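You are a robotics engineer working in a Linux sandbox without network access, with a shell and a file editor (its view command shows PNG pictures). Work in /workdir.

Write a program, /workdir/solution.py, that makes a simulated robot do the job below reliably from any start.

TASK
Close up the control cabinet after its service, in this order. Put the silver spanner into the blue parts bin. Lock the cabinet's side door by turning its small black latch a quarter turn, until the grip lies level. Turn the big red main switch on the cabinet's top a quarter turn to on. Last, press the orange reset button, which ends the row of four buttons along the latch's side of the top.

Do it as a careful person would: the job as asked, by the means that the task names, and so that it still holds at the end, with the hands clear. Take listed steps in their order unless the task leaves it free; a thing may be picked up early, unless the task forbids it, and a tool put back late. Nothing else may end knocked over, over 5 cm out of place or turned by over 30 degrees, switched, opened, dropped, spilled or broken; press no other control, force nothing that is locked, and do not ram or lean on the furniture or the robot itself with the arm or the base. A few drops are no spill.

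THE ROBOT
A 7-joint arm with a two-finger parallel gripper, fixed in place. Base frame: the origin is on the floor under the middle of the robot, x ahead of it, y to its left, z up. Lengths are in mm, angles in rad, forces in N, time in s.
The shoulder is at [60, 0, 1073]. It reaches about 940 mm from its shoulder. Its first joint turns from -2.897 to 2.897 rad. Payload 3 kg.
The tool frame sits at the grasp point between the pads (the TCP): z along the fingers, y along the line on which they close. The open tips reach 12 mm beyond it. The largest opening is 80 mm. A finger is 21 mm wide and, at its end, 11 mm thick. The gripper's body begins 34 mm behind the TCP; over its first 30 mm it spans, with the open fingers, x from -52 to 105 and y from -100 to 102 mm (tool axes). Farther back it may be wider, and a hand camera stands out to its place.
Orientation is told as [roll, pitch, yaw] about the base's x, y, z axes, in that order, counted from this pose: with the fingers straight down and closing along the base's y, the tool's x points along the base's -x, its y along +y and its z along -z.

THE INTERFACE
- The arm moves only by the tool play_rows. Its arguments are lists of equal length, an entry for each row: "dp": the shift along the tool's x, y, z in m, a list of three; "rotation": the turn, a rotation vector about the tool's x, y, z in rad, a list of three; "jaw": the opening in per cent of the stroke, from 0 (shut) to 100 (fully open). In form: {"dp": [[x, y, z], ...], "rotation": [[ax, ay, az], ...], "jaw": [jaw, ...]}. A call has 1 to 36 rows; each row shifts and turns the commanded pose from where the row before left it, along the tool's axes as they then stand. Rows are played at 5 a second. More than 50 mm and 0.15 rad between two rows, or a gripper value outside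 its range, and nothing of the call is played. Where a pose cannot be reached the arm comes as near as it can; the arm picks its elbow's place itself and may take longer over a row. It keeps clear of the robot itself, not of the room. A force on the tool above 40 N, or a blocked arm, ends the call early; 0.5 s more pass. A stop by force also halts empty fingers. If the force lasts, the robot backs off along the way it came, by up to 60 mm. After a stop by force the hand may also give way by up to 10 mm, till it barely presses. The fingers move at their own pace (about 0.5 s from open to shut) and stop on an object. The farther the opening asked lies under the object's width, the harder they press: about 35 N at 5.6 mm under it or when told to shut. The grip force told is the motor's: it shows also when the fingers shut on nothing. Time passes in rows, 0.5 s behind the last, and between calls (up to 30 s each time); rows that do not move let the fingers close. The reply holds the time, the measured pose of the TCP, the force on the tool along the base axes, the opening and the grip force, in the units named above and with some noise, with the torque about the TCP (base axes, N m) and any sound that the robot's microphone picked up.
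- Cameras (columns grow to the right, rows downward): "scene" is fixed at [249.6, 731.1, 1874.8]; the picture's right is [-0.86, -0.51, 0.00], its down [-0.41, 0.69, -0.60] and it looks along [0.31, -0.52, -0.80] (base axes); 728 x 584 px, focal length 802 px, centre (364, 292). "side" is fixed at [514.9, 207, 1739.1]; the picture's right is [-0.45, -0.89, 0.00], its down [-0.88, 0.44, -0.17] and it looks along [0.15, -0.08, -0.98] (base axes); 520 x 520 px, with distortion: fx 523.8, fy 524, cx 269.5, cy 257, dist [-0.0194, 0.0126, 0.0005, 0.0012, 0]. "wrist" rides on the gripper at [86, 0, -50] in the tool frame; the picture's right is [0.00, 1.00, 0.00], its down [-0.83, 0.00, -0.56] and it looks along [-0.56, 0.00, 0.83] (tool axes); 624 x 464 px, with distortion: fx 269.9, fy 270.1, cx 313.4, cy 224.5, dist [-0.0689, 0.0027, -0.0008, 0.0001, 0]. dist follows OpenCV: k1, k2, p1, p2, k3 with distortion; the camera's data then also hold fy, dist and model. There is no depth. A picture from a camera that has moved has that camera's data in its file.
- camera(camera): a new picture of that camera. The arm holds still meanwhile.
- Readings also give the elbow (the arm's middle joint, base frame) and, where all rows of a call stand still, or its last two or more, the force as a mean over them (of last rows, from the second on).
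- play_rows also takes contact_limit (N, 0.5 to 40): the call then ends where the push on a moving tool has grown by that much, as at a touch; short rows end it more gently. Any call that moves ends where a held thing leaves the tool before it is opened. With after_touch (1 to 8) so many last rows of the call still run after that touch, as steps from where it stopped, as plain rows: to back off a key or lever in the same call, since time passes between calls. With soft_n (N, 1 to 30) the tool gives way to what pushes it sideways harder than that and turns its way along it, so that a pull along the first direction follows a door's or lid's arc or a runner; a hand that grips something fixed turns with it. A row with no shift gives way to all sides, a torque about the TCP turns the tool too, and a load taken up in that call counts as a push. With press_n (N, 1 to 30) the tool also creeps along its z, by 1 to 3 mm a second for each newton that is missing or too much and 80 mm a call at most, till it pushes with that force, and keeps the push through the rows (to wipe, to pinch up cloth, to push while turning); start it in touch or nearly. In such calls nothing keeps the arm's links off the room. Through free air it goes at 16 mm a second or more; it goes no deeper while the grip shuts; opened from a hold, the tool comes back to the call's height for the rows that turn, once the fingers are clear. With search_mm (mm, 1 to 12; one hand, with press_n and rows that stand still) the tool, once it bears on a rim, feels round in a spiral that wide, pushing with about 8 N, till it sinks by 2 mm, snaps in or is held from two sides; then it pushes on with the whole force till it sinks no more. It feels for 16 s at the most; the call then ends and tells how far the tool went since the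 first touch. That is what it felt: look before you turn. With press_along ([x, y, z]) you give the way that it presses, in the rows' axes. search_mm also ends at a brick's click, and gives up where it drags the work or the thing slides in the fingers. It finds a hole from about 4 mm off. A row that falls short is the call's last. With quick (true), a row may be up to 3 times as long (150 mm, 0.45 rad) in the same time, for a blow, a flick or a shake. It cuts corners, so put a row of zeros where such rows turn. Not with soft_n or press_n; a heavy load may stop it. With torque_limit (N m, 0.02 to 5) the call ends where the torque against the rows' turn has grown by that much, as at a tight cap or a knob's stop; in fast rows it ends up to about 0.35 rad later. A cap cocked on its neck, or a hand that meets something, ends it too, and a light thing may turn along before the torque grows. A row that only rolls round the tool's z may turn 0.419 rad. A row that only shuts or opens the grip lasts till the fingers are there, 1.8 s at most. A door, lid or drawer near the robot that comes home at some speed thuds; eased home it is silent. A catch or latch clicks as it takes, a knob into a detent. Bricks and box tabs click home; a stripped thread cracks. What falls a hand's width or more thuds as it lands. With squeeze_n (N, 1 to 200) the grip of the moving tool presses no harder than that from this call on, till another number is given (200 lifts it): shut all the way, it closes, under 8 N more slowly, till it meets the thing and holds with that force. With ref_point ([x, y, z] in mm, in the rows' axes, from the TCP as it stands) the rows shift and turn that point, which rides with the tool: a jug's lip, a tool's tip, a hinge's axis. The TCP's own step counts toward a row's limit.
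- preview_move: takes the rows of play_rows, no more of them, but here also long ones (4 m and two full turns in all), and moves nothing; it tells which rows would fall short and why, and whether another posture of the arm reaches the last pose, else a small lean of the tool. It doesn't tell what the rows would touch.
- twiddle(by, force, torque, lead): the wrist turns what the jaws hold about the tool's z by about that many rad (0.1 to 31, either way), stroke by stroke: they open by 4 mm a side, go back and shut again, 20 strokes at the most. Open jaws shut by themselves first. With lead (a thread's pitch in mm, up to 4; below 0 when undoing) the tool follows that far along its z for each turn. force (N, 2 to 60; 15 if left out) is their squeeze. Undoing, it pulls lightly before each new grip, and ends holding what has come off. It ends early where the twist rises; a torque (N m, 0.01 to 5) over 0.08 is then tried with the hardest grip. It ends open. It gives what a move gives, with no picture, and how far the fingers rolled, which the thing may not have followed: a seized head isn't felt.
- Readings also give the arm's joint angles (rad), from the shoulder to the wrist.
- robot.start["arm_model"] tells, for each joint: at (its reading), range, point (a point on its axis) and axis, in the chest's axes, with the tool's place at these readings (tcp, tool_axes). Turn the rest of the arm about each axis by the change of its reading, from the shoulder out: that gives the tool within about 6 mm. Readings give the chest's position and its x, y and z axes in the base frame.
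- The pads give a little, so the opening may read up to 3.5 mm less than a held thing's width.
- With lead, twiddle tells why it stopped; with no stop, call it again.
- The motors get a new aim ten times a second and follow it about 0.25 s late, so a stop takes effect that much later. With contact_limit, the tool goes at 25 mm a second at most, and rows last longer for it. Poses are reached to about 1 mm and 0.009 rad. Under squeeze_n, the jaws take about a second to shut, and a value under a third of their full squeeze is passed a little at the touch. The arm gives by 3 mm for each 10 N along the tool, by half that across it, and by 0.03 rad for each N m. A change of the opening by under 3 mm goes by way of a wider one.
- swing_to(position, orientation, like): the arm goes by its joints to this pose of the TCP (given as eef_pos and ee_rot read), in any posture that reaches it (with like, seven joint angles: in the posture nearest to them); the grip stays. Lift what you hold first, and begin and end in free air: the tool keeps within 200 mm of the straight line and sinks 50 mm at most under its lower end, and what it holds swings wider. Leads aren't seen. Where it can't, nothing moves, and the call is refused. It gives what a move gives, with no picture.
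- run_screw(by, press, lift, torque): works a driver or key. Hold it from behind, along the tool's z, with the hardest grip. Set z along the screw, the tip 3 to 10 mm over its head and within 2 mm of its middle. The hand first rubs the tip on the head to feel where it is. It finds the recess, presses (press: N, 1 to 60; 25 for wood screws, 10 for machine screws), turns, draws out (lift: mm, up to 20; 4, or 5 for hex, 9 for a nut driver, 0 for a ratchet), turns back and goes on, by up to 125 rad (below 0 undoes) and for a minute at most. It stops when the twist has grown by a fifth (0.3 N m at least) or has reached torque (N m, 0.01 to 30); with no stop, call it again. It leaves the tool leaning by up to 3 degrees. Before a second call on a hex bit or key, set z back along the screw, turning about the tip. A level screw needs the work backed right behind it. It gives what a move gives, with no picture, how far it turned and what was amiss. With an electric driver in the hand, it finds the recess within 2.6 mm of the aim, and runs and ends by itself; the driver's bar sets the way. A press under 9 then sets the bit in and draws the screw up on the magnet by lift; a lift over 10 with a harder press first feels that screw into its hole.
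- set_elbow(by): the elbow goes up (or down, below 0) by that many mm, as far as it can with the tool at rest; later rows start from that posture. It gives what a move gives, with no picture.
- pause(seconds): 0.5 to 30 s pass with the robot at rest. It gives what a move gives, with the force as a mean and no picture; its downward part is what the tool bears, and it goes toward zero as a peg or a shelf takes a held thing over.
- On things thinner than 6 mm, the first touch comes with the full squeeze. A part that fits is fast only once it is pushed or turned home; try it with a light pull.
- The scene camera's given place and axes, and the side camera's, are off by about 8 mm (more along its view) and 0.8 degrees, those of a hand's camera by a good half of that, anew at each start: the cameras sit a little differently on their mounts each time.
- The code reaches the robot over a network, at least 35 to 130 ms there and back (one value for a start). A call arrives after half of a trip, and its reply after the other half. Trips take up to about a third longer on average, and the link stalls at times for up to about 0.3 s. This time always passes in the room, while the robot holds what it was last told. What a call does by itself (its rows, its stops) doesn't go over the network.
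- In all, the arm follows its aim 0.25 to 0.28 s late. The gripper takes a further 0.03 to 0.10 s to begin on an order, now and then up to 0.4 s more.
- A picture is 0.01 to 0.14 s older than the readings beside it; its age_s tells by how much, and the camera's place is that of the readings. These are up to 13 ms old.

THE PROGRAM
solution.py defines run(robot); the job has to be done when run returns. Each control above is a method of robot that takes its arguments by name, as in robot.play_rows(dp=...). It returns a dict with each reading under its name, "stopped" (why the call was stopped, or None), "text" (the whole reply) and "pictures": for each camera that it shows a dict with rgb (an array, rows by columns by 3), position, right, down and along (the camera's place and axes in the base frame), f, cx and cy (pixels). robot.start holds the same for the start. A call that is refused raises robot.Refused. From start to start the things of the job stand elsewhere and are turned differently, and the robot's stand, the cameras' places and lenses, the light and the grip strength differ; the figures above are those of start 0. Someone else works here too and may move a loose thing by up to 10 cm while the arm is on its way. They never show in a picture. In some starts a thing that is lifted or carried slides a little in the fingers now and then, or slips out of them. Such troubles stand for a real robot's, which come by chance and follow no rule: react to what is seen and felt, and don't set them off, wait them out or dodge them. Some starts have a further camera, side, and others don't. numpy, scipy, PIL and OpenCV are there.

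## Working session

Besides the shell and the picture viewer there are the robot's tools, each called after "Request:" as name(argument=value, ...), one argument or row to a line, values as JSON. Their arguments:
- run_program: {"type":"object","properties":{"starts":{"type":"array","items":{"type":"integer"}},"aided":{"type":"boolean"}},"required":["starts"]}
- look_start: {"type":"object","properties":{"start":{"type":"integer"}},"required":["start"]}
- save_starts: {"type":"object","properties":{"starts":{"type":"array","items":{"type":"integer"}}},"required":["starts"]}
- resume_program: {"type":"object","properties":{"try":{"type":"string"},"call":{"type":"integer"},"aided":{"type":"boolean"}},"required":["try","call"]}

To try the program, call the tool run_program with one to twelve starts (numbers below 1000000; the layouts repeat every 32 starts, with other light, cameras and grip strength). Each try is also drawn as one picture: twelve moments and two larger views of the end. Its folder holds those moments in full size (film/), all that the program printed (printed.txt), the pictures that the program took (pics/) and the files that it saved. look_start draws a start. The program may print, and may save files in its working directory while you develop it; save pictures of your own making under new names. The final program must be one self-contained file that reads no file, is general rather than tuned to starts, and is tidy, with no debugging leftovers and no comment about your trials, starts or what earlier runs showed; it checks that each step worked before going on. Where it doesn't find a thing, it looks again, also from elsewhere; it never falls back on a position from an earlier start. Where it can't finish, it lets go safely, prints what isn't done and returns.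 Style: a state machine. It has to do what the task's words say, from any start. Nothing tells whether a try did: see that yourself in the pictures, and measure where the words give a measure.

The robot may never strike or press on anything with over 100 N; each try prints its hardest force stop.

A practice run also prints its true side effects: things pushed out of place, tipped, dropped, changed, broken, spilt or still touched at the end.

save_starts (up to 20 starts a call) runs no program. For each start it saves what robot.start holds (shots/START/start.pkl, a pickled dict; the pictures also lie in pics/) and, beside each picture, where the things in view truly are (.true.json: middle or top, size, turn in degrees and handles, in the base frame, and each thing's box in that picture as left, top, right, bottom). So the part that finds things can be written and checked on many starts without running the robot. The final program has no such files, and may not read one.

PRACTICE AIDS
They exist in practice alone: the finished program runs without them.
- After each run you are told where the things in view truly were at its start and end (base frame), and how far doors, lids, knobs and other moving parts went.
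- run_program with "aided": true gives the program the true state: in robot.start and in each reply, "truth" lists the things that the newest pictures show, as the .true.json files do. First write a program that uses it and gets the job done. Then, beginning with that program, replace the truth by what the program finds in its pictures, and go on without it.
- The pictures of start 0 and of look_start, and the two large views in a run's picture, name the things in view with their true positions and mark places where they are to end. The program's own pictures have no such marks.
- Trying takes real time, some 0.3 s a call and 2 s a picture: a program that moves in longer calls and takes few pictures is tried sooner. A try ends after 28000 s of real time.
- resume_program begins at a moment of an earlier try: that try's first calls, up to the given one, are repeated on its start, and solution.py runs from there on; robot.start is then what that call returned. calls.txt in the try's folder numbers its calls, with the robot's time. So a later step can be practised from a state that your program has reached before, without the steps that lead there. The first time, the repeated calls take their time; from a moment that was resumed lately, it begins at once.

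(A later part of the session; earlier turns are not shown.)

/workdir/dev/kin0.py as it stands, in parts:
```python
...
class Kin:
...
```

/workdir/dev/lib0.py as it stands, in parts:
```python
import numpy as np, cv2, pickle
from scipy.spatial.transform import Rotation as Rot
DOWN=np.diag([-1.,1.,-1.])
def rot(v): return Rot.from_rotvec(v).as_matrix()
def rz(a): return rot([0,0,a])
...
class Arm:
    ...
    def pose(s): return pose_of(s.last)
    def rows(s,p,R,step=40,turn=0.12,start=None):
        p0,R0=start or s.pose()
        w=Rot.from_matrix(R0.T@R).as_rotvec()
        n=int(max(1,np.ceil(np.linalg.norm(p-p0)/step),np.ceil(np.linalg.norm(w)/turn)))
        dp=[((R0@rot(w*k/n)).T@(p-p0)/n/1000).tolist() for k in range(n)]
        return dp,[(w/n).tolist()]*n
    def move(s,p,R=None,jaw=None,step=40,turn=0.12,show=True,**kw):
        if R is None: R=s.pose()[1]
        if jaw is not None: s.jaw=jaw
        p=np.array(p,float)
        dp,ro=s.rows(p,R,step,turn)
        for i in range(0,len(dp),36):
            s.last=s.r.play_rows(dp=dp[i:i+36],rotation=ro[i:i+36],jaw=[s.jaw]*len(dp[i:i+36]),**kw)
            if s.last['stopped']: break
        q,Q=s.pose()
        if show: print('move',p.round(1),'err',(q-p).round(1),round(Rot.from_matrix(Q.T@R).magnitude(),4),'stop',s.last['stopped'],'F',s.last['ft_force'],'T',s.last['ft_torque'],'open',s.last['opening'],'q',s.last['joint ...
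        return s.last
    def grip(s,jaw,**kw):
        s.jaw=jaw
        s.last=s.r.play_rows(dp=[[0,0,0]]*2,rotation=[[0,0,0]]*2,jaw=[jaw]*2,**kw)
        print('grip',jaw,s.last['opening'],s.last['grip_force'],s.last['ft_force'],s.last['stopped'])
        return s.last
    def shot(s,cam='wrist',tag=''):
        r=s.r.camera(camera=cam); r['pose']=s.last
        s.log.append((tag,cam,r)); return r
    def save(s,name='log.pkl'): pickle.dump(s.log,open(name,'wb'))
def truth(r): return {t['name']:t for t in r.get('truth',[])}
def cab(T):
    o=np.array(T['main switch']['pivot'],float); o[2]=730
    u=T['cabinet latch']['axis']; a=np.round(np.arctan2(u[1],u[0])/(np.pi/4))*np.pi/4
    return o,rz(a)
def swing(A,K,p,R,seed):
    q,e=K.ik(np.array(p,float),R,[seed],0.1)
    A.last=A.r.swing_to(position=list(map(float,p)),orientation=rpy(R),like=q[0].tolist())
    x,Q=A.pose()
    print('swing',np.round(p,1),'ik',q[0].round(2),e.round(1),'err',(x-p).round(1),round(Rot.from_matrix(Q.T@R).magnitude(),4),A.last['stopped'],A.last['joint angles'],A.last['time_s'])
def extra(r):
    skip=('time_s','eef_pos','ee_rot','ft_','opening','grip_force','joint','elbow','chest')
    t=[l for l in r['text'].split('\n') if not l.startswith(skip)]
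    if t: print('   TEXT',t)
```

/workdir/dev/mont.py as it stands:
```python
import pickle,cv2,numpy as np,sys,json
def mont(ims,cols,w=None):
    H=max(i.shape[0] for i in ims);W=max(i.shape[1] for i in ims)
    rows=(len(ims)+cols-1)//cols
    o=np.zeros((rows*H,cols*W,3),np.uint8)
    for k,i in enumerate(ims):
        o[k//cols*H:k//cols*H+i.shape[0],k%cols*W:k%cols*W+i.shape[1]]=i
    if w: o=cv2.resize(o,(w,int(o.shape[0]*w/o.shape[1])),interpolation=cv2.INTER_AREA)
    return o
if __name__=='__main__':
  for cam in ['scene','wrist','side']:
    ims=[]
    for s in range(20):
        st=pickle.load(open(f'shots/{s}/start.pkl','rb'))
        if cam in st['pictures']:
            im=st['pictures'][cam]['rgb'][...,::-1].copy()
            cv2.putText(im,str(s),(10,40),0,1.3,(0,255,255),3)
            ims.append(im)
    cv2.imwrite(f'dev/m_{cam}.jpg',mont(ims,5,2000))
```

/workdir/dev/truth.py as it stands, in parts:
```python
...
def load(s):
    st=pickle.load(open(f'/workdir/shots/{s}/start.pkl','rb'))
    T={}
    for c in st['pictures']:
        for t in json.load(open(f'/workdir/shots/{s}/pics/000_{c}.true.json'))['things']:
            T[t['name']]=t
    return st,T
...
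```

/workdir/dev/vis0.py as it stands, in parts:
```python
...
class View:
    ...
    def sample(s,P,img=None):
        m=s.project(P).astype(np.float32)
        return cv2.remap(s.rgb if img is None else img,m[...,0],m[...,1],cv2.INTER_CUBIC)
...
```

```bash
cd /workdir; cat $(ls -d runs/*|tail -1)/printed.txt | cut -c1-210 | head -14
```

```text
move [622. 400. 830.] err [-1.5 -0.3 -1.1] 0.003 stop None F [0.2, -1.2, 0.3] T [0.06, 0.04, -0.01] open 56.0 q [0.417, 0.75, 0.236, 1.628, -0.227, 0.791, 0.871] t 3.6
move [622. 400. 765.] err [ 1.6  1.9 -0.2] 0.0075 stop None F [0.7, -0.5, -0.9] T [0.02, 0.06, 0.03] open 56.0 q [0.44, 0.885, 0.206, 1.571, -0.241, 0.709, 0.885] t 4.9
move [622. 400. 735.] err [ 0.9 -0.2 13.2] 0.0035 stop stopped in row 1: the force on the tool changed by as much as was asked; the commanded pose now lies on the row's line, as far along as the tool got F [-1.
move [652.9 399.8 748.2] err [ 0.2  0.8 -0.3] 0.0092 stop None F [-2.2, 0.1, 8.1] T [-0.29, 0.08, -0.06] open 56.2 q [0.438, 0.991, 0.195, 1.412, -0.237, 0.77, 0.838] t 8.4
   spanner [-15. 186.   4.] 81.0 1 [728.0, 739.0]
move [653.1 400.6 747.9] err [ 1.6 -0.3  0.3] 0.0078 stop None F [-0.4, -0.3, 8.7] T [-0.33, 0.18, 0.02] open 56.2 q [0.483, 0.983, 0.136, 1.421, -0.171, 0.749, 1.1] t 10.7
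   spanner [-22. 189.   4.] 77.0 1 [728.0, 739.0]
move [654.7 400.3 828.2] err [-0.5 -2.8 -3.4] 0.0061 stop None F [-0.1, 0.8, -0.8] T [0.03, 0.02, 0.0] open 56.0 q [0.466, 0.824, 0.152, 1.494, -0.148, 0.831, 1.086] t 11.9
   spanner [-22. 189.   4.] 77.0 1 [728.0, 739.0]
move [645. 403. 830.] err [-1.2  1.7 -2.7] 0.006 stop None F [-0.7, -0.2, 0.3] T [0.01, 0.02, 0.02] open 36.0 q [0.243, 0.867, 0.456, 1.499, -0.443, 0.881, -0.499] t 15.6
move [645. 403. 760.] err [-1.4  2.6  0.7] 0.0036 stop None F [-0.4, -0.3, -0.3] T [0.0, -0.01, 0.01] open 36.0 q [0.283, 0.99, 0.405, 1.454, -0.482, 0.798, -0.48] t 16.8
move [645. 403. 735.] err [-0.1 -1.1  7. ] 0.003 stop stopped in row 1: the force on the tool changed by as much as was asked; the commanded pose now lies on the row's line, as far along as the tool got F [-1.3
move [644.9 401.9 743.5] err [-0.4  0.1 -0.4] 0.0054 stop None F [0.7, 0.4, -0.6] T [0.01, -0.01, 0.0] open 36.0 q [0.267, 1.031, 0.419, 1.433, -0.508, 0.789, -0.478] t 19.4
grip 0 12.6 43.8 [-1.5, -0.9, 0.0] None
```

```bash
cd /workdir; python3 - <<'E'
s=open('dev/lib0.py').read()
s=s.replace("        dp,ro=s.rows(p,R,step,turn)\n","        dp,ro=s.rows(p,R,step,turn)\n        dp=dp+[[0,0,0]];ro=ro+[[0,0,0]]\n")
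s=s.replace("'stop',s.last['stopped']","'stop',str(s.last['stopped'])[:40]").replace("'q',s.last['joint angles']","'q',np.round(s.last['joint angles'],2).tolist()")
s=s.replace("import numpy as np,","import warnings; warnings.simplefilter('ignore')\nimport numpy as np,")
s=s.replace("skip=('time_s',","skip=('mean f','time_s',")
open('dev/lib0.py','w').write(s)
E
cat > dev/e2.py <<'E'
def run(robot):
    A=Arm(robot); K=Kin(robot.start)
    T=truth(robot.start); o,C=cab(T)
    W=lambda p:o+C@np.array(p,float)
    D=lambda yaw,pitch=0:C@rz(np.radians(yaw))@rot([0,np.radians(pitch),0])@DOWN
    def seed(p,q): q=list(q); q[0]=np.arctan2(p[1],p[0]-60); return q
    for tag,p,R in (('v1',[0,20,220],D(100,0)),('v2',[-70,100,230],D(-10,-5)),('v3',[-30,40,200],D(45,20)),('v4',[-10,100,210],D(60,-20))):
        swing(A,K,W(p),R,seed(W(p),[0,.4,0,2,0,.8,0])); A.grip(100); A.shot(tag=tag)
    R=D(0,-90)@rz(np.pi)
    swing(A,K,W([-215,50,180]),R,seed(W([-420,50,0]),[0.9,0.4,0,2.5,-2.0,1.5,0.1]))
    extra(A.move(W([-215,50,-60]),R))
    extra(A.move(W([-215,-26,-130]),R)); A.shot(tag='l1');A.shot('scene','l1')
    extra(A.move(W([-200,-26,-150]),R)); A.shot(tag='l2')
    extra(A.move(W([-200,-26,-130]),R,jaw=45));A.shot(tag='l3')
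    A.move(W([-168,-26,-130]),R,contact_limit=8); A.move(W([-168,-26,-130]),R,contact_limit=8); A.shot(tag='l5')
    A.grip(0); A.shot(tag='l6')
    p=A.pose()[0]
    for a in (15,30,45,60,75,85,90,95,100):
        r=A.move(p,R@rz(np.radians(a)),torque_limit=1.5); extra(r)
        if r['stopped']: break
    print(truth(A.shot(tag='l7')).get('cabinet latch'))
    A.grip(45); A.move(W([-205,-26,-130])); print(truth(A.shot(tag='l8')).get('cabinet latch'))
    extra(A.move(W([-215,-26,-130]),R,jaw=100));A.shot(tag='l9')
    A.move(W([-215,50,-60]),R);A.move(W([-215,50,180]),R)
    A.save()
E
cat dev/lib0.py dev/kin0.py dev/e2.py > solution.py
```

```text
(no output)
```

Request:
run_program(
  starts=[9],
  aided=true,
)

```text
start 9: the program ran to its end; ended at 49 s after 43 calls; force stops 0; side effects: none; picture: runs/007_start9/film.png
truly, at the start (base frame, mm): spanner middle [620.0, 426.0, 734.0], turned 0.0 degrees; parts bin middle [647.0, 532.0, 792.0], turned -89.0 degrees; cabinet latch middle [466.0, 238.0, 602.0], turned to 0.0 degrees (shut 0.0, open 90.0); main switch middle [616.0, 265.0, 753.0], turned to 0.0 degrees (shut 0.0, open 90.0); reset button middle [522.0, 228.0, 743.0], slid to -0.0 (shut 0.0, open 4.0); belt stop button middle [522.0, 272.0, 738.0], slid to -0.0 (shut 0.0, open 4.0); belt back button middle [522.0, 322.0, 738.0], slid to -0.0 (shut 0.0, open 4.0); belt start button middle [522.0, 372.0, 738.0], slid to -0.0 (shut 0.0, open 4.0)
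truly, at the end (base frame, mm): spanner middle [620.0, 426.0, 734.0], turned 0.0 degrees; parts bin middle [647.0, 532.0, 792.0], turned -89.0 degrees; cabinet latch middle [466.0, 238.0, 602.0], turned to 0.0 degrees (shut 0.0, open 90.0); main switch middle [616.0, 265.0, 753.0], turned to 0.0 degrees (shut 0.0, open 90.0); reset button middle [522.0, 228.0, 743.0], slid to -0.0 (shut 0.0, open 4.0); belt back button middle [522.0, 322.0, 738.0], slid to -0.0 (shut 0.0, open 4.0); belt stop button middle [522.0, 272.0, 738.0], slid to -0.0 (shut 0.0, open 4.0); belt start button middle [522.0, 372.0, 738.0], slid to -0.0 (shut 0.0, open 4.0); lift down button middle [712.0, 322.0, 738.0], slid to -0.0 (shut 0.0, open 4.0); vacuum off button middle [712.0, 272.0, 738.0], slid to -0.0 (shut 0.0, open 4.0); lift up button middle [712.0, 372.0, 738.0], slid to -0.0 (shut 0.0, open 4.0); vacuum on button middle [712.0, 228.0, 743.0], slid to -0.0 (shut 0.0, open 4.0); control pendant middle [611.0, 138.0, 602.0], turned 0.0 degrees
truly, parts that move: cabinet latch turns from 0 (shut) to 90 (open) degrees: 0 at the start, 0 to 0 on the way, 0 at the end; main switch turns from 0 (shut) to 90 (open) degrees: 0 at the start, 0 to 0 on the way, 0 at the end; reset button slides from 0 (shut) to 4 (open) mm: -0 at the start, -0 to -0 on the way, -0 at the end; belt stop button slides from 0 (shut) to 4 (open) mm: -0 at the start, -0 to -0 on the way, -0 at the end; belt back button slides from 0 (shut) to 4 (open) mm: -0 at the start, -0 to -0 on the way, -0 at the end; belt start button slides from 0 (shut) to 4 (open) mm: -0 at the start, -0 to -0 on the way, -0 at the end; vacuum off button slides from 0 (shut) to 4 (open) mm: -0 at the start, -0 to -0 on the way, -0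 at the end; vacuum on button slides from 0 (shut) to 4 (open) mm: -0 at the start, -0 to -0 on the way, -0 at the end
.73, 1.26, 1.39] t 35.6
   TEXT ["out of reach, approached as far as the arm can: row 2 (row 2: the arm would meet the robot's body; short by 1.0 mm and 0.07 rad)"]
move [409.3 300.7 669. ] err [0.6 0.1 0.3] 0.0577 stop None F [0.0, 0.3, -0.6] T [0.02, 0.02, -0.03] open 0.0 q [1.68, 1.19, -0.41, 2.18, -1.7, 1.21, 1.66] t 36.8
   TEXT ["out of reach, approached as far as the arm can: row 3 (row 3: the arm would meet the robot's body; short by 0.0 mm and 0.052 rad)"]
move [409.3 300.7 669. ] err [0.6 0.1 0.3] 0.146 stop None F [-0.2, -0.6, 0.1] T [0.0, 0.01, 0.02] open 0.0 q [1.68, 1.19, -0.41, 2.18, -1.7, 1.21, 1.66] t 37.6
   TEXT ["out of reach, approached as far as the arm can: row 1 (row 1: the arm would meet the robot's body; short by 0.0 mm and 0.07 rad)"]
move [409.3 300.7 669. ] err [0.6 0.1 0.3] 0.2333 stop None F [0.6, -0.9, -0.1] T [-0.03, -0.02, -0.01] open 0.0 q [1.68, 1.19, -0.41, 2.18, -1.7, 1.21, 1.66] t 38.5
   TEXT ["out of reach, approached as far as the arm can: row 1 (row 1: the arm would meet the robot's body; short by 0.0 mm and 0.122 rad)"]
move [409.3 300.7 669. ] err [ 0.4 -0.1  0.5] 0.0052 stop None F [-0.5, -0.9, 0.2] T [0.0, -0.03, 0.03] open 0.0 q [1.75, 1.22, -0.46, 2.18, -1.66, 1.15, 1.98] t 40.2
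{'name': 'cabinet latch', 'centre': [466.0, 238.0, 602.0], 'handles': [[449.0, 238.0, 600.0]], 'moves': 'turns', 'axis': [1.0, 0.0, 0.0], 'pivot': [467.0, 238.0, 600.0], 'now': 0.0, 'shut_open': [0.0, 90.0]}
grip 45 35.7 0.0 [0.0, 0.2, 0.5] None
move [412. 238. 600.] err [-2.3 62.7 69.4] 0.0 stop None F [0.5, 0.8, -0.5] T [-0.01, 0.03, 0.03] open 35.7 q [1.75, 1.22, -0.46, 2.18, -1.66, 1.15, 1.98] t 42.5
{'name': 'cabinet latch', 'centre': [466.0, 238.0, 602.0], 'handles': [[449.0, 238.0, 600.0]], 'moves': 'turns', 'axis': [1.0, 0.0, 0.0], 'pivot': [467.0, 238.0, 600.0], 'now': 0.0, 'shut_open': [0.0, 90.0]}
move [402. 238. 600.] err [ 7.3 61.8 69.5] 1.7318 stop None F [-0.3, 1.2, -0.2] T [0.0, 0.06, 0.0] open 80.1 q [1.75, 1.22, -0.46, 2.18, -1.66, 1.15, 1.97] t 44.0
   TEXT ["out of reach, approached as far as the arm can: row 1 (row 1: the arm would meet the robot's body; short by 6.0 mm and 0.105 rad)"]
move [402. 314. 670.] err [  7.3 -14.3  -0.5] 1.7318 stop None F [0.3, -0.7, 0.8] T [0.0, -0.02, -0.02] open 80.1 q [1.75, 1.22, -0.46, 2.18, -1.66, 1.15, 1.97] t 44.9
move [402. 314. 910.] err [ 0.2  3.3 -0.3] 0.0138 stop None F [-0.8, 0.7, -0.3] T [0.01, 0.03, 0.0] open 80.1 q [2.13, 0.5, -0.93, 2.62, -1.84, 1.14, -0.09] t 48.7
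```

```bash
cd /workdir; R=$(ls -d runs/*|tail -1); cat $R/printed.txt | cut -c1-210 | head -24;  python3 - $R <<'E'
import pickle,cv2,sys
sys.path.insert(0,'dev')
from mont import mont
L=pickle.load(open(sys.argv[1]+'/log.pkl','rb'))
ims=[r['pictures'][c]['rgb'][...,::-1] for t,c,r in L if c=='wrist' and t in('v1','v2','v3','v4','l1','l2','l6','l8','l9')]
cv2.imwrite('dev/v.jpg',mont(ims,3,1650))
E
```

```text
swing [617. 284. 950.] ik [ 0.29  0.37  0.19  1.9  -0.09  0.88 -1.22] [0.] err [ 0.1  0.1 -0.1] 0.005 None [0.326, 0.37, 0.157, 1.897, -0.072, 0.885, -1.227] 3.5
grip 100 80.0 0.1 [0.6, -0.4, 0.3] None
swing [547. 364. 960.] ik [ 0.8   0.28 -0.15  2.02 -0.03  0.79  0.85] [0.] err [ 0.3 -0.4  0.3] 0.0027 None [0.754, 0.278, -0.103, 2.021, -0.052, 0.784, 0.866] 8.2
grip 100 80.0 0.1 [0.0, -0.1, 1.2] None
swing [587. 304. 930.] ik [ 0.53  0.53  0.02  1.64 -0.09  1.31 -0.2 ] [0.] err [ 0.3 -0.1 -0.5] 0.0031 None [0.541, 0.529, 0.009, 1.646, -0.089, 1.306, -0.199] 11.6
grip 100 80.0 0.1 [0.4, 0.3, 1.0] None
swing [607. 364. 940.] ik [ 0.38  0.38  0.2   2.03  0.21  0.44 -0.66] [0.] err [-0.5  0.   0. ] 0.0027 None [0.374, 0.375, 0.209, 2.032, 0.209, 0.44, -0.667] 14.8
grip 100 80.0 0.1 [-0.9, -0.4, 0.0] None
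swing [402. 314. 910.] ik [ 1.17  0.28 -0.02  2.65 -1.99  1.48 -0.19] [0.] err [ 0.   0.2 -0.1] 0.004 None [1.115, 0.276, 0.03, 2.655, -1.99, 1.491, -0.199] 19.7
move [402. 314. 670.] err [-0.4 -0.5 13.5] 0.0045 stop None F [-0.9, 0.8, -0.2] T [-0.02, 0.0, 0.02] open 80.0 q [1.15, 1.04, 0.02, 2.22, -1.98, 1.64, 0.11] t 21.5
   TEXT ["out of reach, approached as far as the arm can: row 6 (row 6: the arm would meet the robot's body; short by 14.0 mm and 0.0 rad)"]
move [402. 238. 600.] err [-0.2 75.5 83.9] 0.0014 stop None F [1.8, 0.1, 0.1] T [0.01, -0.03, -0.04] open 80.0 q [1.15, 1.04, 0.02, 2.22, -1.98, 1.63, 0.1] t 22.3
   TEXT ["out of reach, approached as far as the arm can: row 1 (row 1: the arm would meet the robot's body; short by 37.0 mm and 0.0 rad)"]
move [417. 238. 580.] err [-15.2  75.5 103.9] 0.0014 stop None F [1.1, -0.6, -0.3] T [-0.01, 0.03, -0.04] open 80.0 q [1.15, 1.04, 0.02, 2.22, -1.98, 1.63, 0.1] t 23.4
   TEXT ["out of reach, approached as far as the arm can: row 1 (row 1: the arm would meet the robot's body; short by 32.0 mm and 0.0 rad)"]
move [417. 238. 600.] err [-15.2  75.5  83.9] 0.0014 stop None F [0.2, 0.5, 0.0] T [0.0, 0.0, 0.0] open 35.7 q [1.15, 1.04, 0.02, 2.22, -1.98, 1.63, 0.1] t 24.8
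   TEXT ["out of reach, approached as far as the arm can: row 1 (row 1: the arm would meet the robot's body; short by 36.0 mm and 0.0 rad)"]
move [449. 238. 600.] err [-39.7  62.7  68.9] 0.0045 stop None F [0.7, 0.1, 0.9] T [0.01, 0.01, -0.02] open 35.7 q [1.65, 1.18, -0.38, 2.18, -1.72, 1.24, 0.23] t 27.1
move [449. 238. 600.] err [-39.7  62.7  69. ] 0.0024 stop None F [0.2, -0.9, 1.2] T [0.02, 0.08, 0.01] open 35.7 q [1.65, 1.18, -0.38, 2.18, -1.72, 1.24, 0.23] t 27.9
grip 0 0.0 34.3 [0.0, 0.5, -0.9] None
move [409.3 300.7 669. ] err [ 0.2 -0.1  0. ] 0.218 stop None F [0.0, -0.4, -0.1] T [0.01, 0.0, 0.03] open 0.0 q [1.68, 1.19, -0.4, 2.18, -1.7, 1.22, 0.28] t 30.4
   TEXT ["out of reach, approached as far as the arm can: row 2 (row 2: the arm would meet the robot's body; short by 1.0 mm and 0.087 rad)"]
move [409.3 300.7 669. ] err [ 0.2 -0.2  0. ] 0.4798 stop None F [0.2, -0.3, 0.1] T [0.03, 0.02, 0.0] open 0.0 q [1.68, 1.19, -0.4, 2.18, -1.7, 1.22, 0.28] t 31.2
   TEXT ["out of reach, approached as far as the arm can: row 1 (row 1: the arm would meet the robot's body; short by 1.0 mm and 0.122 rad)"]
```

View /workdir/dev/v.jpg

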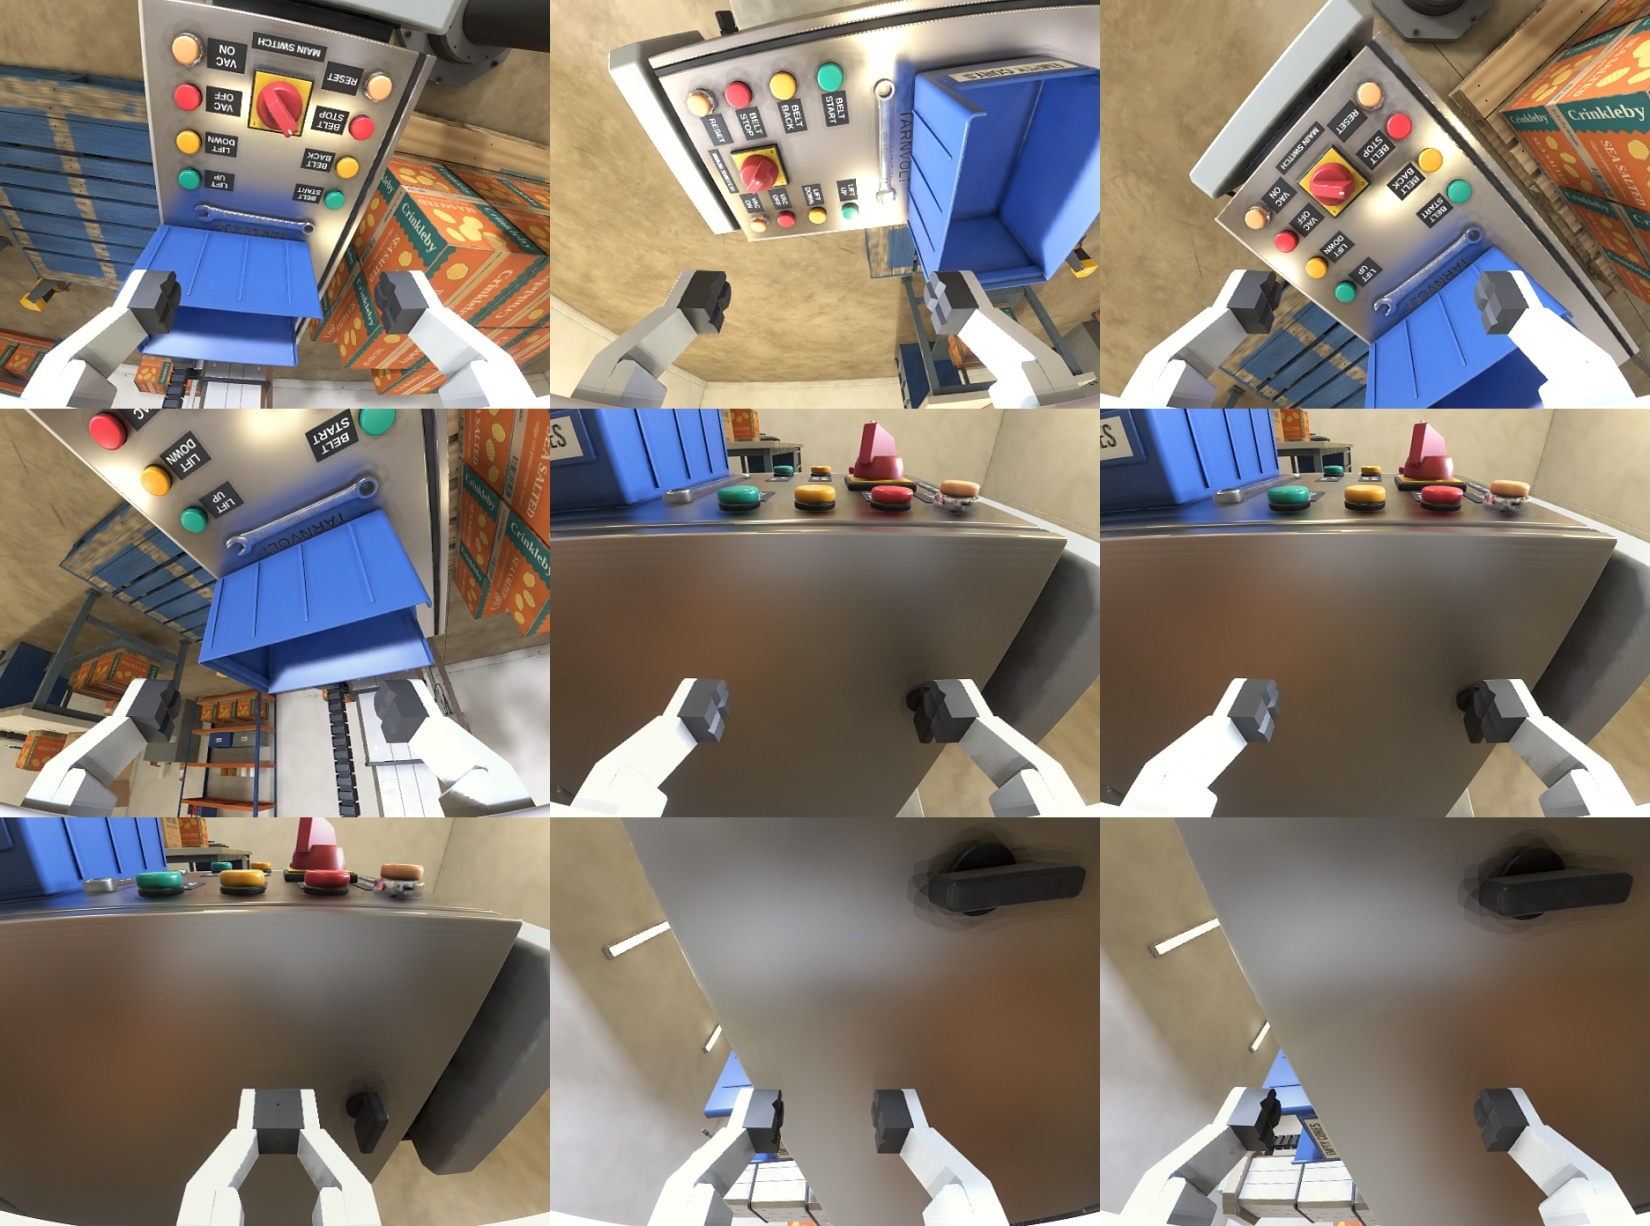

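```bash
cd /workdir; cat > dev/e2.py <<'E'
def run(robot):
    A=Arm(robot); K=Kin(robot.start)
    T=truth(robot.start); o,C=cab(T)
    W=lambda p:o+C@np.array(p,float)
    D=lambda yaw,pitch=0:C@rz(np.radians(yaw))@rot([0,np.radians(pitch),0])@DOWN
    def seed(p,q): q=list(q); q[0]=np.arctan2(p[1],p[0]-60); return q
    R=D(0,-90)@rz(np.pi)
    A.move(W([-100,0,250]))
    swing(A,K,W([-190,-26,180]),R,seed(W([-400,-26,0]),[0.9,0.4,0,2.5,-2.0,1.5,0.1]))
    for u in (-160,-166,-172,-180,-190,-200):
        dp,ro=A.rows(W([u,-26,60]),R); d2,r2=A.rows(W([u,-26,-130]),R,start=(W([u,-26,60]),R)); d3,r3=A.rows(W([u,-26,-130]),R@rz(1.6),start=(W([u,-26,-130]),R))
        r=robot.preview_move(dp=dp+d2+d3,rotation=ro+r2+r3,jaw=[50]*len(dp+d2+d3)); print(u,len(dp),len(d2),len(d3),{k:v for k,v in r.items() if k not in('truth','pictures')})
    extra(A.move(W([-172,-26,60]),R,jaw=70))
    extra(A.move(W([-172,-26,-70]),R)); A.shot(tag='l1')
    extra(A.move(W([-168,-26,-130]),R,contact_limit=8)); A.shot(tag='l2');A.shot('scene','l1')
    A.grip(0); A.shot(tag='l6')
    p=A.pose()[0]
    for a in (15,30,45,60,75,85,90,95,100):
        r=A.move(p,R@rz(np.radians(a)),torque_limit=1.5); extra(r)
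        if r['stopped']: break
    print(truth(A.shot(tag='l7')).get('cabinet latch'))
    A.grip(70); extra(A.move(W([-172,-26,-130]))); extra(A.move(W([-172,40,-130]))); print(truth(A.shot(tag='l8')).get('cabinet latch'))
    extra(A.move(W([-180,40,-60])));A.shot(tag='l9')
    extra(A.move(W([-190,-26,180]),R))
    A.save()
E
cat dev/lib0.py dev/kin0.py dev/e2.py > solution.py
```

```text
(no output)
```

Request:
run_program(
  starts=[9],
  aided=true,
)

```text
start 9: the program ran to its end; ended at 31 s after 33 calls; force stops 0; side effects: none; picture: runs/008_start9/film.png
truly, at the start (base frame, mm): spanner middle [620.0, 426.0, 734.0], turned 0.0 degrees; parts bin middle [647.0, 532.0, 792.0], turned -89.0 degrees; cabinet latch middle [466.0, 238.0, 602.0], turned to 0.0 degrees (shut 0.0, open 90.0); main switch middle [616.0, 265.0, 753.0], turned to 0.0 degrees (shut 0.0, open 90.0); reset button middle [522.0, 228.0, 743.0], slid to -0.0 (shut 0.0, open 4.0); belt stop button middle [522.0, 272.0, 738.0], slid to -0.0 (shut 0.0, open 4.0); belt back button middle [522.0, 322.0, 738.0], slid to -0.0 (shut 0.0, open 4.0); belt start button middle [522.0, 372.0, 738.0], slid to -0.0 (shut 0.0, open 4.0)
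truly, at the end (base frame, mm): spanner middle [620.0, 426.0, 734.0], turned 0.0 degrees; parts bin middle [647.0, 532.0, 792.0], turned -89.0 degrees; cabinet latch middle [466.0, 238.0, 602.0], turned to 0.0 degrees (shut 0.0, open 90.0); main switch middle [616.0, 265.0, 753.0], turned to 0.0 degrees (shut 0.0, open 90.0); reset button middle [522.0, 228.0, 743.0], slid to -0.0 (shut 0.0, open 4.0); belt stop button middle [522.0, 272.0, 738.0], slid to -0.0 (shut 0.0, open 4.0); belt back button middle [522.0, 322.0, 738.0], slid to -0.0 (shut 0.0, open 4.0); belt start button middle [522.0, 372.0, 738.0], slid to -0.0 (shut 0.0, open 4.0); vacuum on button middle [712.0, 228.0, 743.0], slid to -0.0 (shut 0.0, open 4.0); vacuum off button middle [712.0, 272.0, 738.0], slid to -0.0 (shut 0.0, open 4.0); lift down button middle [712.0, 322.0, 738.0], slid to -0.0 (shut 0.0, open 4.0); lift up button middle [712.0, 372.0, 738.0], slid to -0.0 (shut 0.0, open 4.0); control pendant middle [611.0, 138.0, 602.0], turned 0.0 degrees; pendant power button middle [733.0, 116.0, 667.0], slid to -0.0 (shut 0.0, open 3.0); emergency stop middle [733.0, 94.0, 613.0], slid to 0.0 (shut 0.0, open 7.0)
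truly, parts that move: cabinet latch turns from 0 (shut) to 90 (open) degrees: 0 at the start, 0 to 0 on the way, 0 at the end; main switch turns from 0 (shut) to 90 (open) degrees: 0 at the start, 0 to 0 on the way, 0 at the end; reset button slides from 0 (shut) to 4 (open) mm: -0 at the start, -0 to -0 on the way, -0 at the end; belt stop button slides from 0 (shut) to 4 (open) mm: -0 at the start, -0 to -0 on the way, -0 at the end; belt back button slides from 0 (shut) to 4 (open) mm: -0 at the start, -0 to -0 on the way, -0 at the end; belt start button slides from 0 (shut) to 4 (open) mm: -0 at the start, -0 to -0 on the way, -0 at the end; vacuum on button slides from 0 (shut) to 4 (open) mm: -0 at the start, -0 to -0 on the way, -0 at the end; vacuum off button slides from 0 (shut) to 4 (open) mm: -0 at the start, -0 to -0 on the way, -0 at the end
 [0.7 0.  0. ] 0.0041 stop None F [0.0, 0.5, 0.5] T [0.01, -0.01, 0.0] open 0.1 q [0.82, 0.76, 0.1, 2.53, -2.24, 1.71, 1.12] t 17.2
move [445.  238.7 766.1] err [ 0.6 -0.3  0.1] 0.0068 stop None F [-0.5, -0.1, 0.5] T [0.03, 0.01, -0.01] open 0.1 q [0.78, 0.77, 0.12, 2.53, -2.26, 1.74, 1.38] t 18.6
move [445.  238.7 766.1] err [ 0.5 -0.5 -0.2] 0.0035 stop None F [0.4, -0.7, -0.9] T [-0.01, 0.0, -0.06] open 0.1 q [0.76, 0.77, 0.14, 2.53, -2.27, 1.75, 1.54] t 19.8
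move [445.  238.7 766.1] err [-0.1  0.   0.4] 0.0058 stop None F [1.1, -0.6, -0.3] T [-0.01, 0.03, -0.04] open 0.1 q [0.74, 0.77, 0.16, 2.53, -2.26, 1.75, 1.61] t 20.8
move [445.  238.7 766.1] err [-0.8  1.4 -0.9] 0.0055 stop None F [-0.7, 0.3, 0.0] T [-0.02, -0.04, -0.03] open 0.1 q [0.73, 0.77, 0.17, 2.53, -2.28, 1.76, 1.7] t 21.8
move [445.  238.7 766.1] err [-0.2 -0.5  0.4] 0.0016 stop None F [1.3, -0.6, -0.2] T [-0.01, 0.01, 0.01] open 0.1 q [0.72, 0.77, 0.18, 2.54, -2.28, 1.77, 1.78] t 22.8
{'name': 'cabinet latch', 'centre': [466.0, 238.0, 602.0], 'handles': [[449.0, 238.0, 600.0]], 'moves': 'turns', 'axis': [1.0, 0.0, 0.0], 'pivot': [467.0, 238.0, 600.0], 'now': 0.0, 'shut_open': [0.0, 90.0]}
grip 70 56.6 0.0 [-0.6, -0.1, 1.1] None
move [445. 238. 600.] err [ -0.3   0.2 165. ] 0.0 stop None F [-0.3, 0.4, -0.5] T [-0.01, -0.01, 0.0] open 56.6 q [0.72, 0.77, 0.18, 2.54, -2.28, 1.77, 1.78] t 25.2
   TEXT ["out of reach, approached as far as the arm can: row 1 (row 1: the arm would meet the robot's body; short by 32.0 mm and 0.0 rad)"]
move [445. 304. 600.] err [ -0.2 -65.8 165. ] 0.0 stop None F [0.8, 0.8, -0.5] T [0.0, 0.0, 0.01] open 56.6 q [0.72, 0.77, 0.18, 2.54, -2.28, 1.77, 1.78] t 26.0
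   TEXT ["out of reach, approached as far as the arm can: row 1 (row 1: the arm would meet the robot's body; short by 36.0 mm and 0.0 rad)"]
{'name': 'cabinet latch', 'centre': [466.0, 238.0, 602.0], 'handles': [[449.0, 238.0, 600.0]], 'moves': 'turns', 'axis': [1.0, 0.0, 0.0], 'pivot': [467.0, 238.0, 600.0], 'now': 0.0, 'shut_open': [0.0, 90.0]}
move [437. 304. 670.] err [  7.8 -65.7  95. ] 0.0 stop None F [-0.1, -0.1, 0.7] T [0.0, -0.02, 0.04] open 56.6 q [0.72, 0.77, 0.18, 2.54, -2.28, 1.77, 1.78] t 26.9
   TEXT ["out of reach, approached as far as the arm can: row 1 (row 1: the arm would meet the robot's body; short by 39.0 mm and 0.0 rad)"]
move [427. 238. 910.] err [ 2.1 -1.7  2.3] 0.0041 stop None F [-0.1, 0.5, -0.8] T [0.0, 0.02, 0.01] open 56.6 q [0.89, 0.19, 0.05, 2.81, -2.19, 1.5, -0.12] t 30.9
```

```bash
cd /workdir; R=$(ls -d runs/*|tail -1); cat $R/printed.txt | cut -c1-600 | head -18
```

```text
move [517. 264. 980.] err [ 1.5 -0.1  0.6] 0.002 stop None F [-0.9, -0.5, 0.9] T [0.01, -0.01, 0.03] open 80.0 q [0.56, 0.06, -0.04, 2.25, 0.0, 0.84, 0.52] t 1.8
swing [427. 238. 910.] ik [ 1.01  0.2  -0.05  2.8  -2.17  1.48 -0.11] [0.] err [ 0.5 -0.2  0.2] 0.0051 None [0.963, 0.197, -0.005, 2.801, -2.176, 1.485, -0.119] 5.6
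-160 4 5 14 {'stopped': None, 'text': "would fall short: row 6 (row 6: the arm would meet the robot's body; short by 34.0 mm and 0.0 rad; another posture of the arm reaches the last pose)", 'would fall short': "row 6 (row 6: the arm would meet the robot's body; short by 34.0 mm and 0.0 rad; another posture of the arm reaches the last pose)"}
-166 4 5 14 {'stopped': None, 'text': "would fall short: row 5, 6, 7, 8, 9, 11 (row 5: the arm would meet the robot's body; short by 11.0 mm and 0.0 rad; another posture of the arm reaches the last pose)", 'would fall short': "row 5, 6, 7, 8, 9, 11 (row 5: the arm would meet the robot's body; short by 11.0 mm and 0.0 rad; another posture of the arm reaches the last pose)"}
-172 4 5 14 {'stopped': None, 'text': "would fall short: row 5, 6, 7, 8, 9 (row 5: the arm would meet the robot's body; short by 19.0 mm and 0.0 rad; another posture of the arm reaches the last pose)", 'would fall short': "row 5, 6, 7, 8, 9 (row 5: the arm would meet the robot's body; short by 19.0 mm and 0.0 rad; another posture of the arm reaches the last pose)"}
-180 4 5 14 {'stopped': None, 'text': "would fall short: row 5, 6, 7, 8, 9 (row 5: the arm would meet the robot's body; short by 25.0 mm and 0.0 rad; another posture of the arm reaches the last pose)", 'would fall short': "row 5, 6, 7, 8, 9 (row 5: the arm would meet the robot's body; short by 25.0 mm and 0.0 rad; another posture of the arm reaches the last pose)"}
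-190 4 5 14 {'stopped': None, 'text': "would fall short: row 5, 6, 7, 8, 9 (row 5: the arm would meet the robot's body; short by 31.0 mm and 0.0 rad; no clear posture reaches the last pose from here; it does with the tool turned by [0.0, 0.192, -0.175] rad about the base axes)", 'would fall short': "row 5, 6, 7, 8, 9 (row 5: the arm would meet the robot's body; short by 31.0 mm and 0.0 rad; no clear posture reaches the last pose from here; it does with the tool turned by [0.0, 0.192, -0.175] rad about the base axes)"}
-200 4 5 14 {'stopped': None, 'text': "would fall short: row 5, 6, 7, 8, 9 (row 5: the arm would meet the robot's body; short by 33.0 mm and 0.0 rad; no clear posture reaches the last pose from here; it does with the tool turned by [0.0, 0.192, -0.175] rad about the base axes)", 'would fall short': "row 5, 6, 7, 8, 9 (row 5: the arm would meet the robot's body; short by 33.0 mm and 0.0 rad; no clear posture reaches the last pose from here; it does with the tool turned by [0.0, 0.192, -0.175] rad about the base axes)"}
move [445. 238. 790.] err [ 0.4  0.1 -2.3] 0.0051 stop None F [0.2, -0.1, 0.0] T [-0.02, -0.06, -0.02] open 55.7 q [0.98, 0.68, -0.03, 2.57, -2.19, 1.62, 0.1] t 7.8
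move [445. 238. 660.] err [  0.2   1.  106.1] 0.0031 stop None F [0.5, 0.8, -0.7] T [-0.01, -0.01, -0.03] open 55.7 q [0.98, 0.76, -0.02, 2.52, -2.18, 1.64, 0.12] t 8.8
   TEXT ["out of reach, approached as far as the arm can: row 1 (row 1: the arm would meet the robot's body; short by 11.0 mm and 0.0 rad)"]
move [449. 238. 600.] err [ -4.    0.7 166.1] 0.0045 stop None F [0.4, -0.5, 0.5] T [-0.01, 0.01, -0.03] open 55.7 q [0.98, 0.76, -0.02, 2.52, -2.18, 1.64, 0.12] t 9.8
   TEXT ["out of reach, approached as far as the arm can: row 1 (row 1: the arm would meet the robot's body; short by 31.0 mm and 0.0 rad)"]
grip 0 0.1 25.7 [0.1, -0.2, 0.4] None
move [445.  238.7 766.1] err [ 1.5  0.8 -0.2] 0.0039 stop None F [-0.1, -0.6, 0.1] T [-0.02, -0.01, -0.02] open 0.1 q [0.94, 0.76, 0.01, 2.52, -2.19, 1.66, 0.37] t 12.9
move [445.  238.7 766.1] err [-1.5  0.5  0.1] 0.0058 stop None F [-0.1, 0.1, 0.0] T [0.02, -0.05, -0.02] open 0.1 q [0.9, 0.76, 0.04, 2.53, -2.2, 1.67, 0.62] t 14.3
move [445.  238.7 766.1] err [-0.3  0.3  0.3] 0.0028 stop None F [0.8, 0.5, 0.3] T [-0.01, 0.02, 0.01] open 0.1 q [0.87, 0.76, 0.07, 2.52, -2.22, 1.7, 0.87] t 15.8
move [445.  238.7 766.1] err [0.7 0.  0. ] 0.0041 stop None F [0.0, 0.5, 0.5] T [0.01, -0.01, 0.0] open 0.1 q [0.82, 0.76, 0.1, 2.53, -2.24, 1.71, 1.12] t 17.2
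```

```bash
cd /workdir; cat > dev/e4.py <<'E'
def run(robot):
    A=Arm(robot); K=Kin(robot.start)
    for tag,p,yaw,pitch in (('a',[330,330,1050],-135,10),('b',[380,60,1050],170,10),('c',[50,430,1050],-90,10),('d',[330,-300,1050],135,10),('e',[300,400,850],-130,-20)):
        R=rz(np.radians(yaw))@rot([0,np.radians(pitch),0])@DOWN
        if tag=='e': continue
        try:
            swing(A,K,p,R,[np.arctan2(p[1],p[0]-60),-.3,0,2.4,0,1,-3]); A.shot(tag=tag)
        except robot.Refused as e: print('refused',e)
    A.save()
E
cat dev/lib0.py dev/kin0.py dev/e4.py > solution.py
```

```text
(no output)
```

Request:
run_program(
  starts=[28],
)

```text
start 28: the program ran to its end; ended at 15 s after 8 calls; force stops 0; side effects: none; picture: runs/009_start28/film.png
truly, at the start (base frame, mm): spanner middle [799.0, -290.0, 734.0], turned -45.0 degrees; parts bin middle [921.0, -143.0, 792.0], turned 127.0 degrees; cabinet latch middle [568.0, -302.0, 602.0], turned to 0.0 degrees (shut 0.0, open 90.0); main switch middle [694.0, -389.0, 753.0], turned to 0.0 degrees (shut 0.0, open 90.0); reset button middle [601.0, -349.0, 743.0], slid to -0.0 (shut 0.0, open 4.0)
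truly, at the end (base frame, mm): spanner middle [799.0, -290.0, 734.0], turned -45.0 degrees; parts bin middle [921.0, -143.0, 792.0], turned 127.0 degrees; cabinet latch middle [568.0, -302.0, 602.0], turned to 0.0 degrees (shut 0.0, open 90.0); main switch middle [694.0, -389.0, 753.0], turned to 0.0 degrees (shut 0.0, open 90.0); reset button middle [601.0, -349.0, 743.0], slid to -0.0 (shut 0.0, open 4.0); belt stop button middle [632.0, -318.0, 738.0], slid to -0.0 (shut 0.0, open 4.0)
truly, parts that move: cabinet latch turns from 0 (shut) to 90 (open) degrees: 0 at the start, 0 to 0 on the way, 0 at the end; main switch turns from 0 (shut) to 90 (open) degrees: 0 at the start, 0 to 0 on the way, 0 at the end; reset button slides from 0 (shut) to 4 (open) mm: -0 at the start, -0 to -0 on the way, -0 at the end; belt stop button slides from 0 (shut) to 4 (open) mm: -0 at the start, -0 to -0 on the way, -0 at the end
swing [ 330  330 1050] ik [ 0.89 -0.43  0.    2.62 -0.02  0.78 -3.02] [0.] err [ 0.1  0.3 -0.6] 0.0031 None [0.92, -0.429, -0.028, 2.621, -0.045, 0.775, -3.007] 4.8
swing [ 380   60 1050] ik [ 0.16 -0.81  0.05  2.88 -0.03  0.91 -2.75] [0.] err [ 0.  -0.1  0.4] 0.002 None [0.197, -0.81, 0.016, 2.876, -0.066, 0.913, -2.721] 6.8
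swing [  50  430 1050] ik [ 1.61 -0.42 -0.01  2.61 -0.01  0.77 -3.11] [0.] err [-0.3  0.   0.6] 0.0015 None [1.602, -0.417, -0.007, 2.608, -0.009, 0.777, -3.11] 9.9
swing [ 330 -300 1050] ik [-0.81 -0.51 -0.03  2.68 -0.01  0.79 -3.19] [0.] err [-0.5  0.3  0.1] 0.0033 None [-0.752, -0.513, -0.089, 2.686, -0.045, 0.791, -3.164] 14.5
```

```bash
cd /workdir; R=$(ls -d runs/*|tail -1); python3 - $R <<'E'
import pickle,cv2,sys
sys.path.insert(0,'dev')
from mont import mont
from vis0 import *
L=pickle.load(open(sys.argv[1]+'/log.pkl','rb'))
ims=[]
for z in (740,710):
  for t,c,r in L:
    v=View(r['pictures'][c])
    a,b=np.meshgrid(np.arange(-300,300,1.5),np.arange(300,-300,-1.5))
    im=v.sample(np.stack([a,b,0*a+z],-1))[...,::-1].copy()
    for k in range(-300,300,100):
        x=int((k+300)/1.5); cv2.line(im,(x,0),(x,400),(0,200,200),1); cv2.line(im,(0,x),(400,x),(0,200,200),1)
    ims.append(im)
    print(v.eye)
cv2.imwrite('dev/v.jpg',mont(ims,len(L)))
E
```

```text
[ 383.4  384.1 1113.7]
[ 455.2   46.5 1114.4]
[  49.6  506.2 1114.4]
[ 383.1 -353.5 1114.3]
[ 383.4  384.1 1113.7]
[ 455.2   46.5 1114.4]
[  49.6  506.2 1114.4]
[ 383.1 -353.5 1114.3]
```

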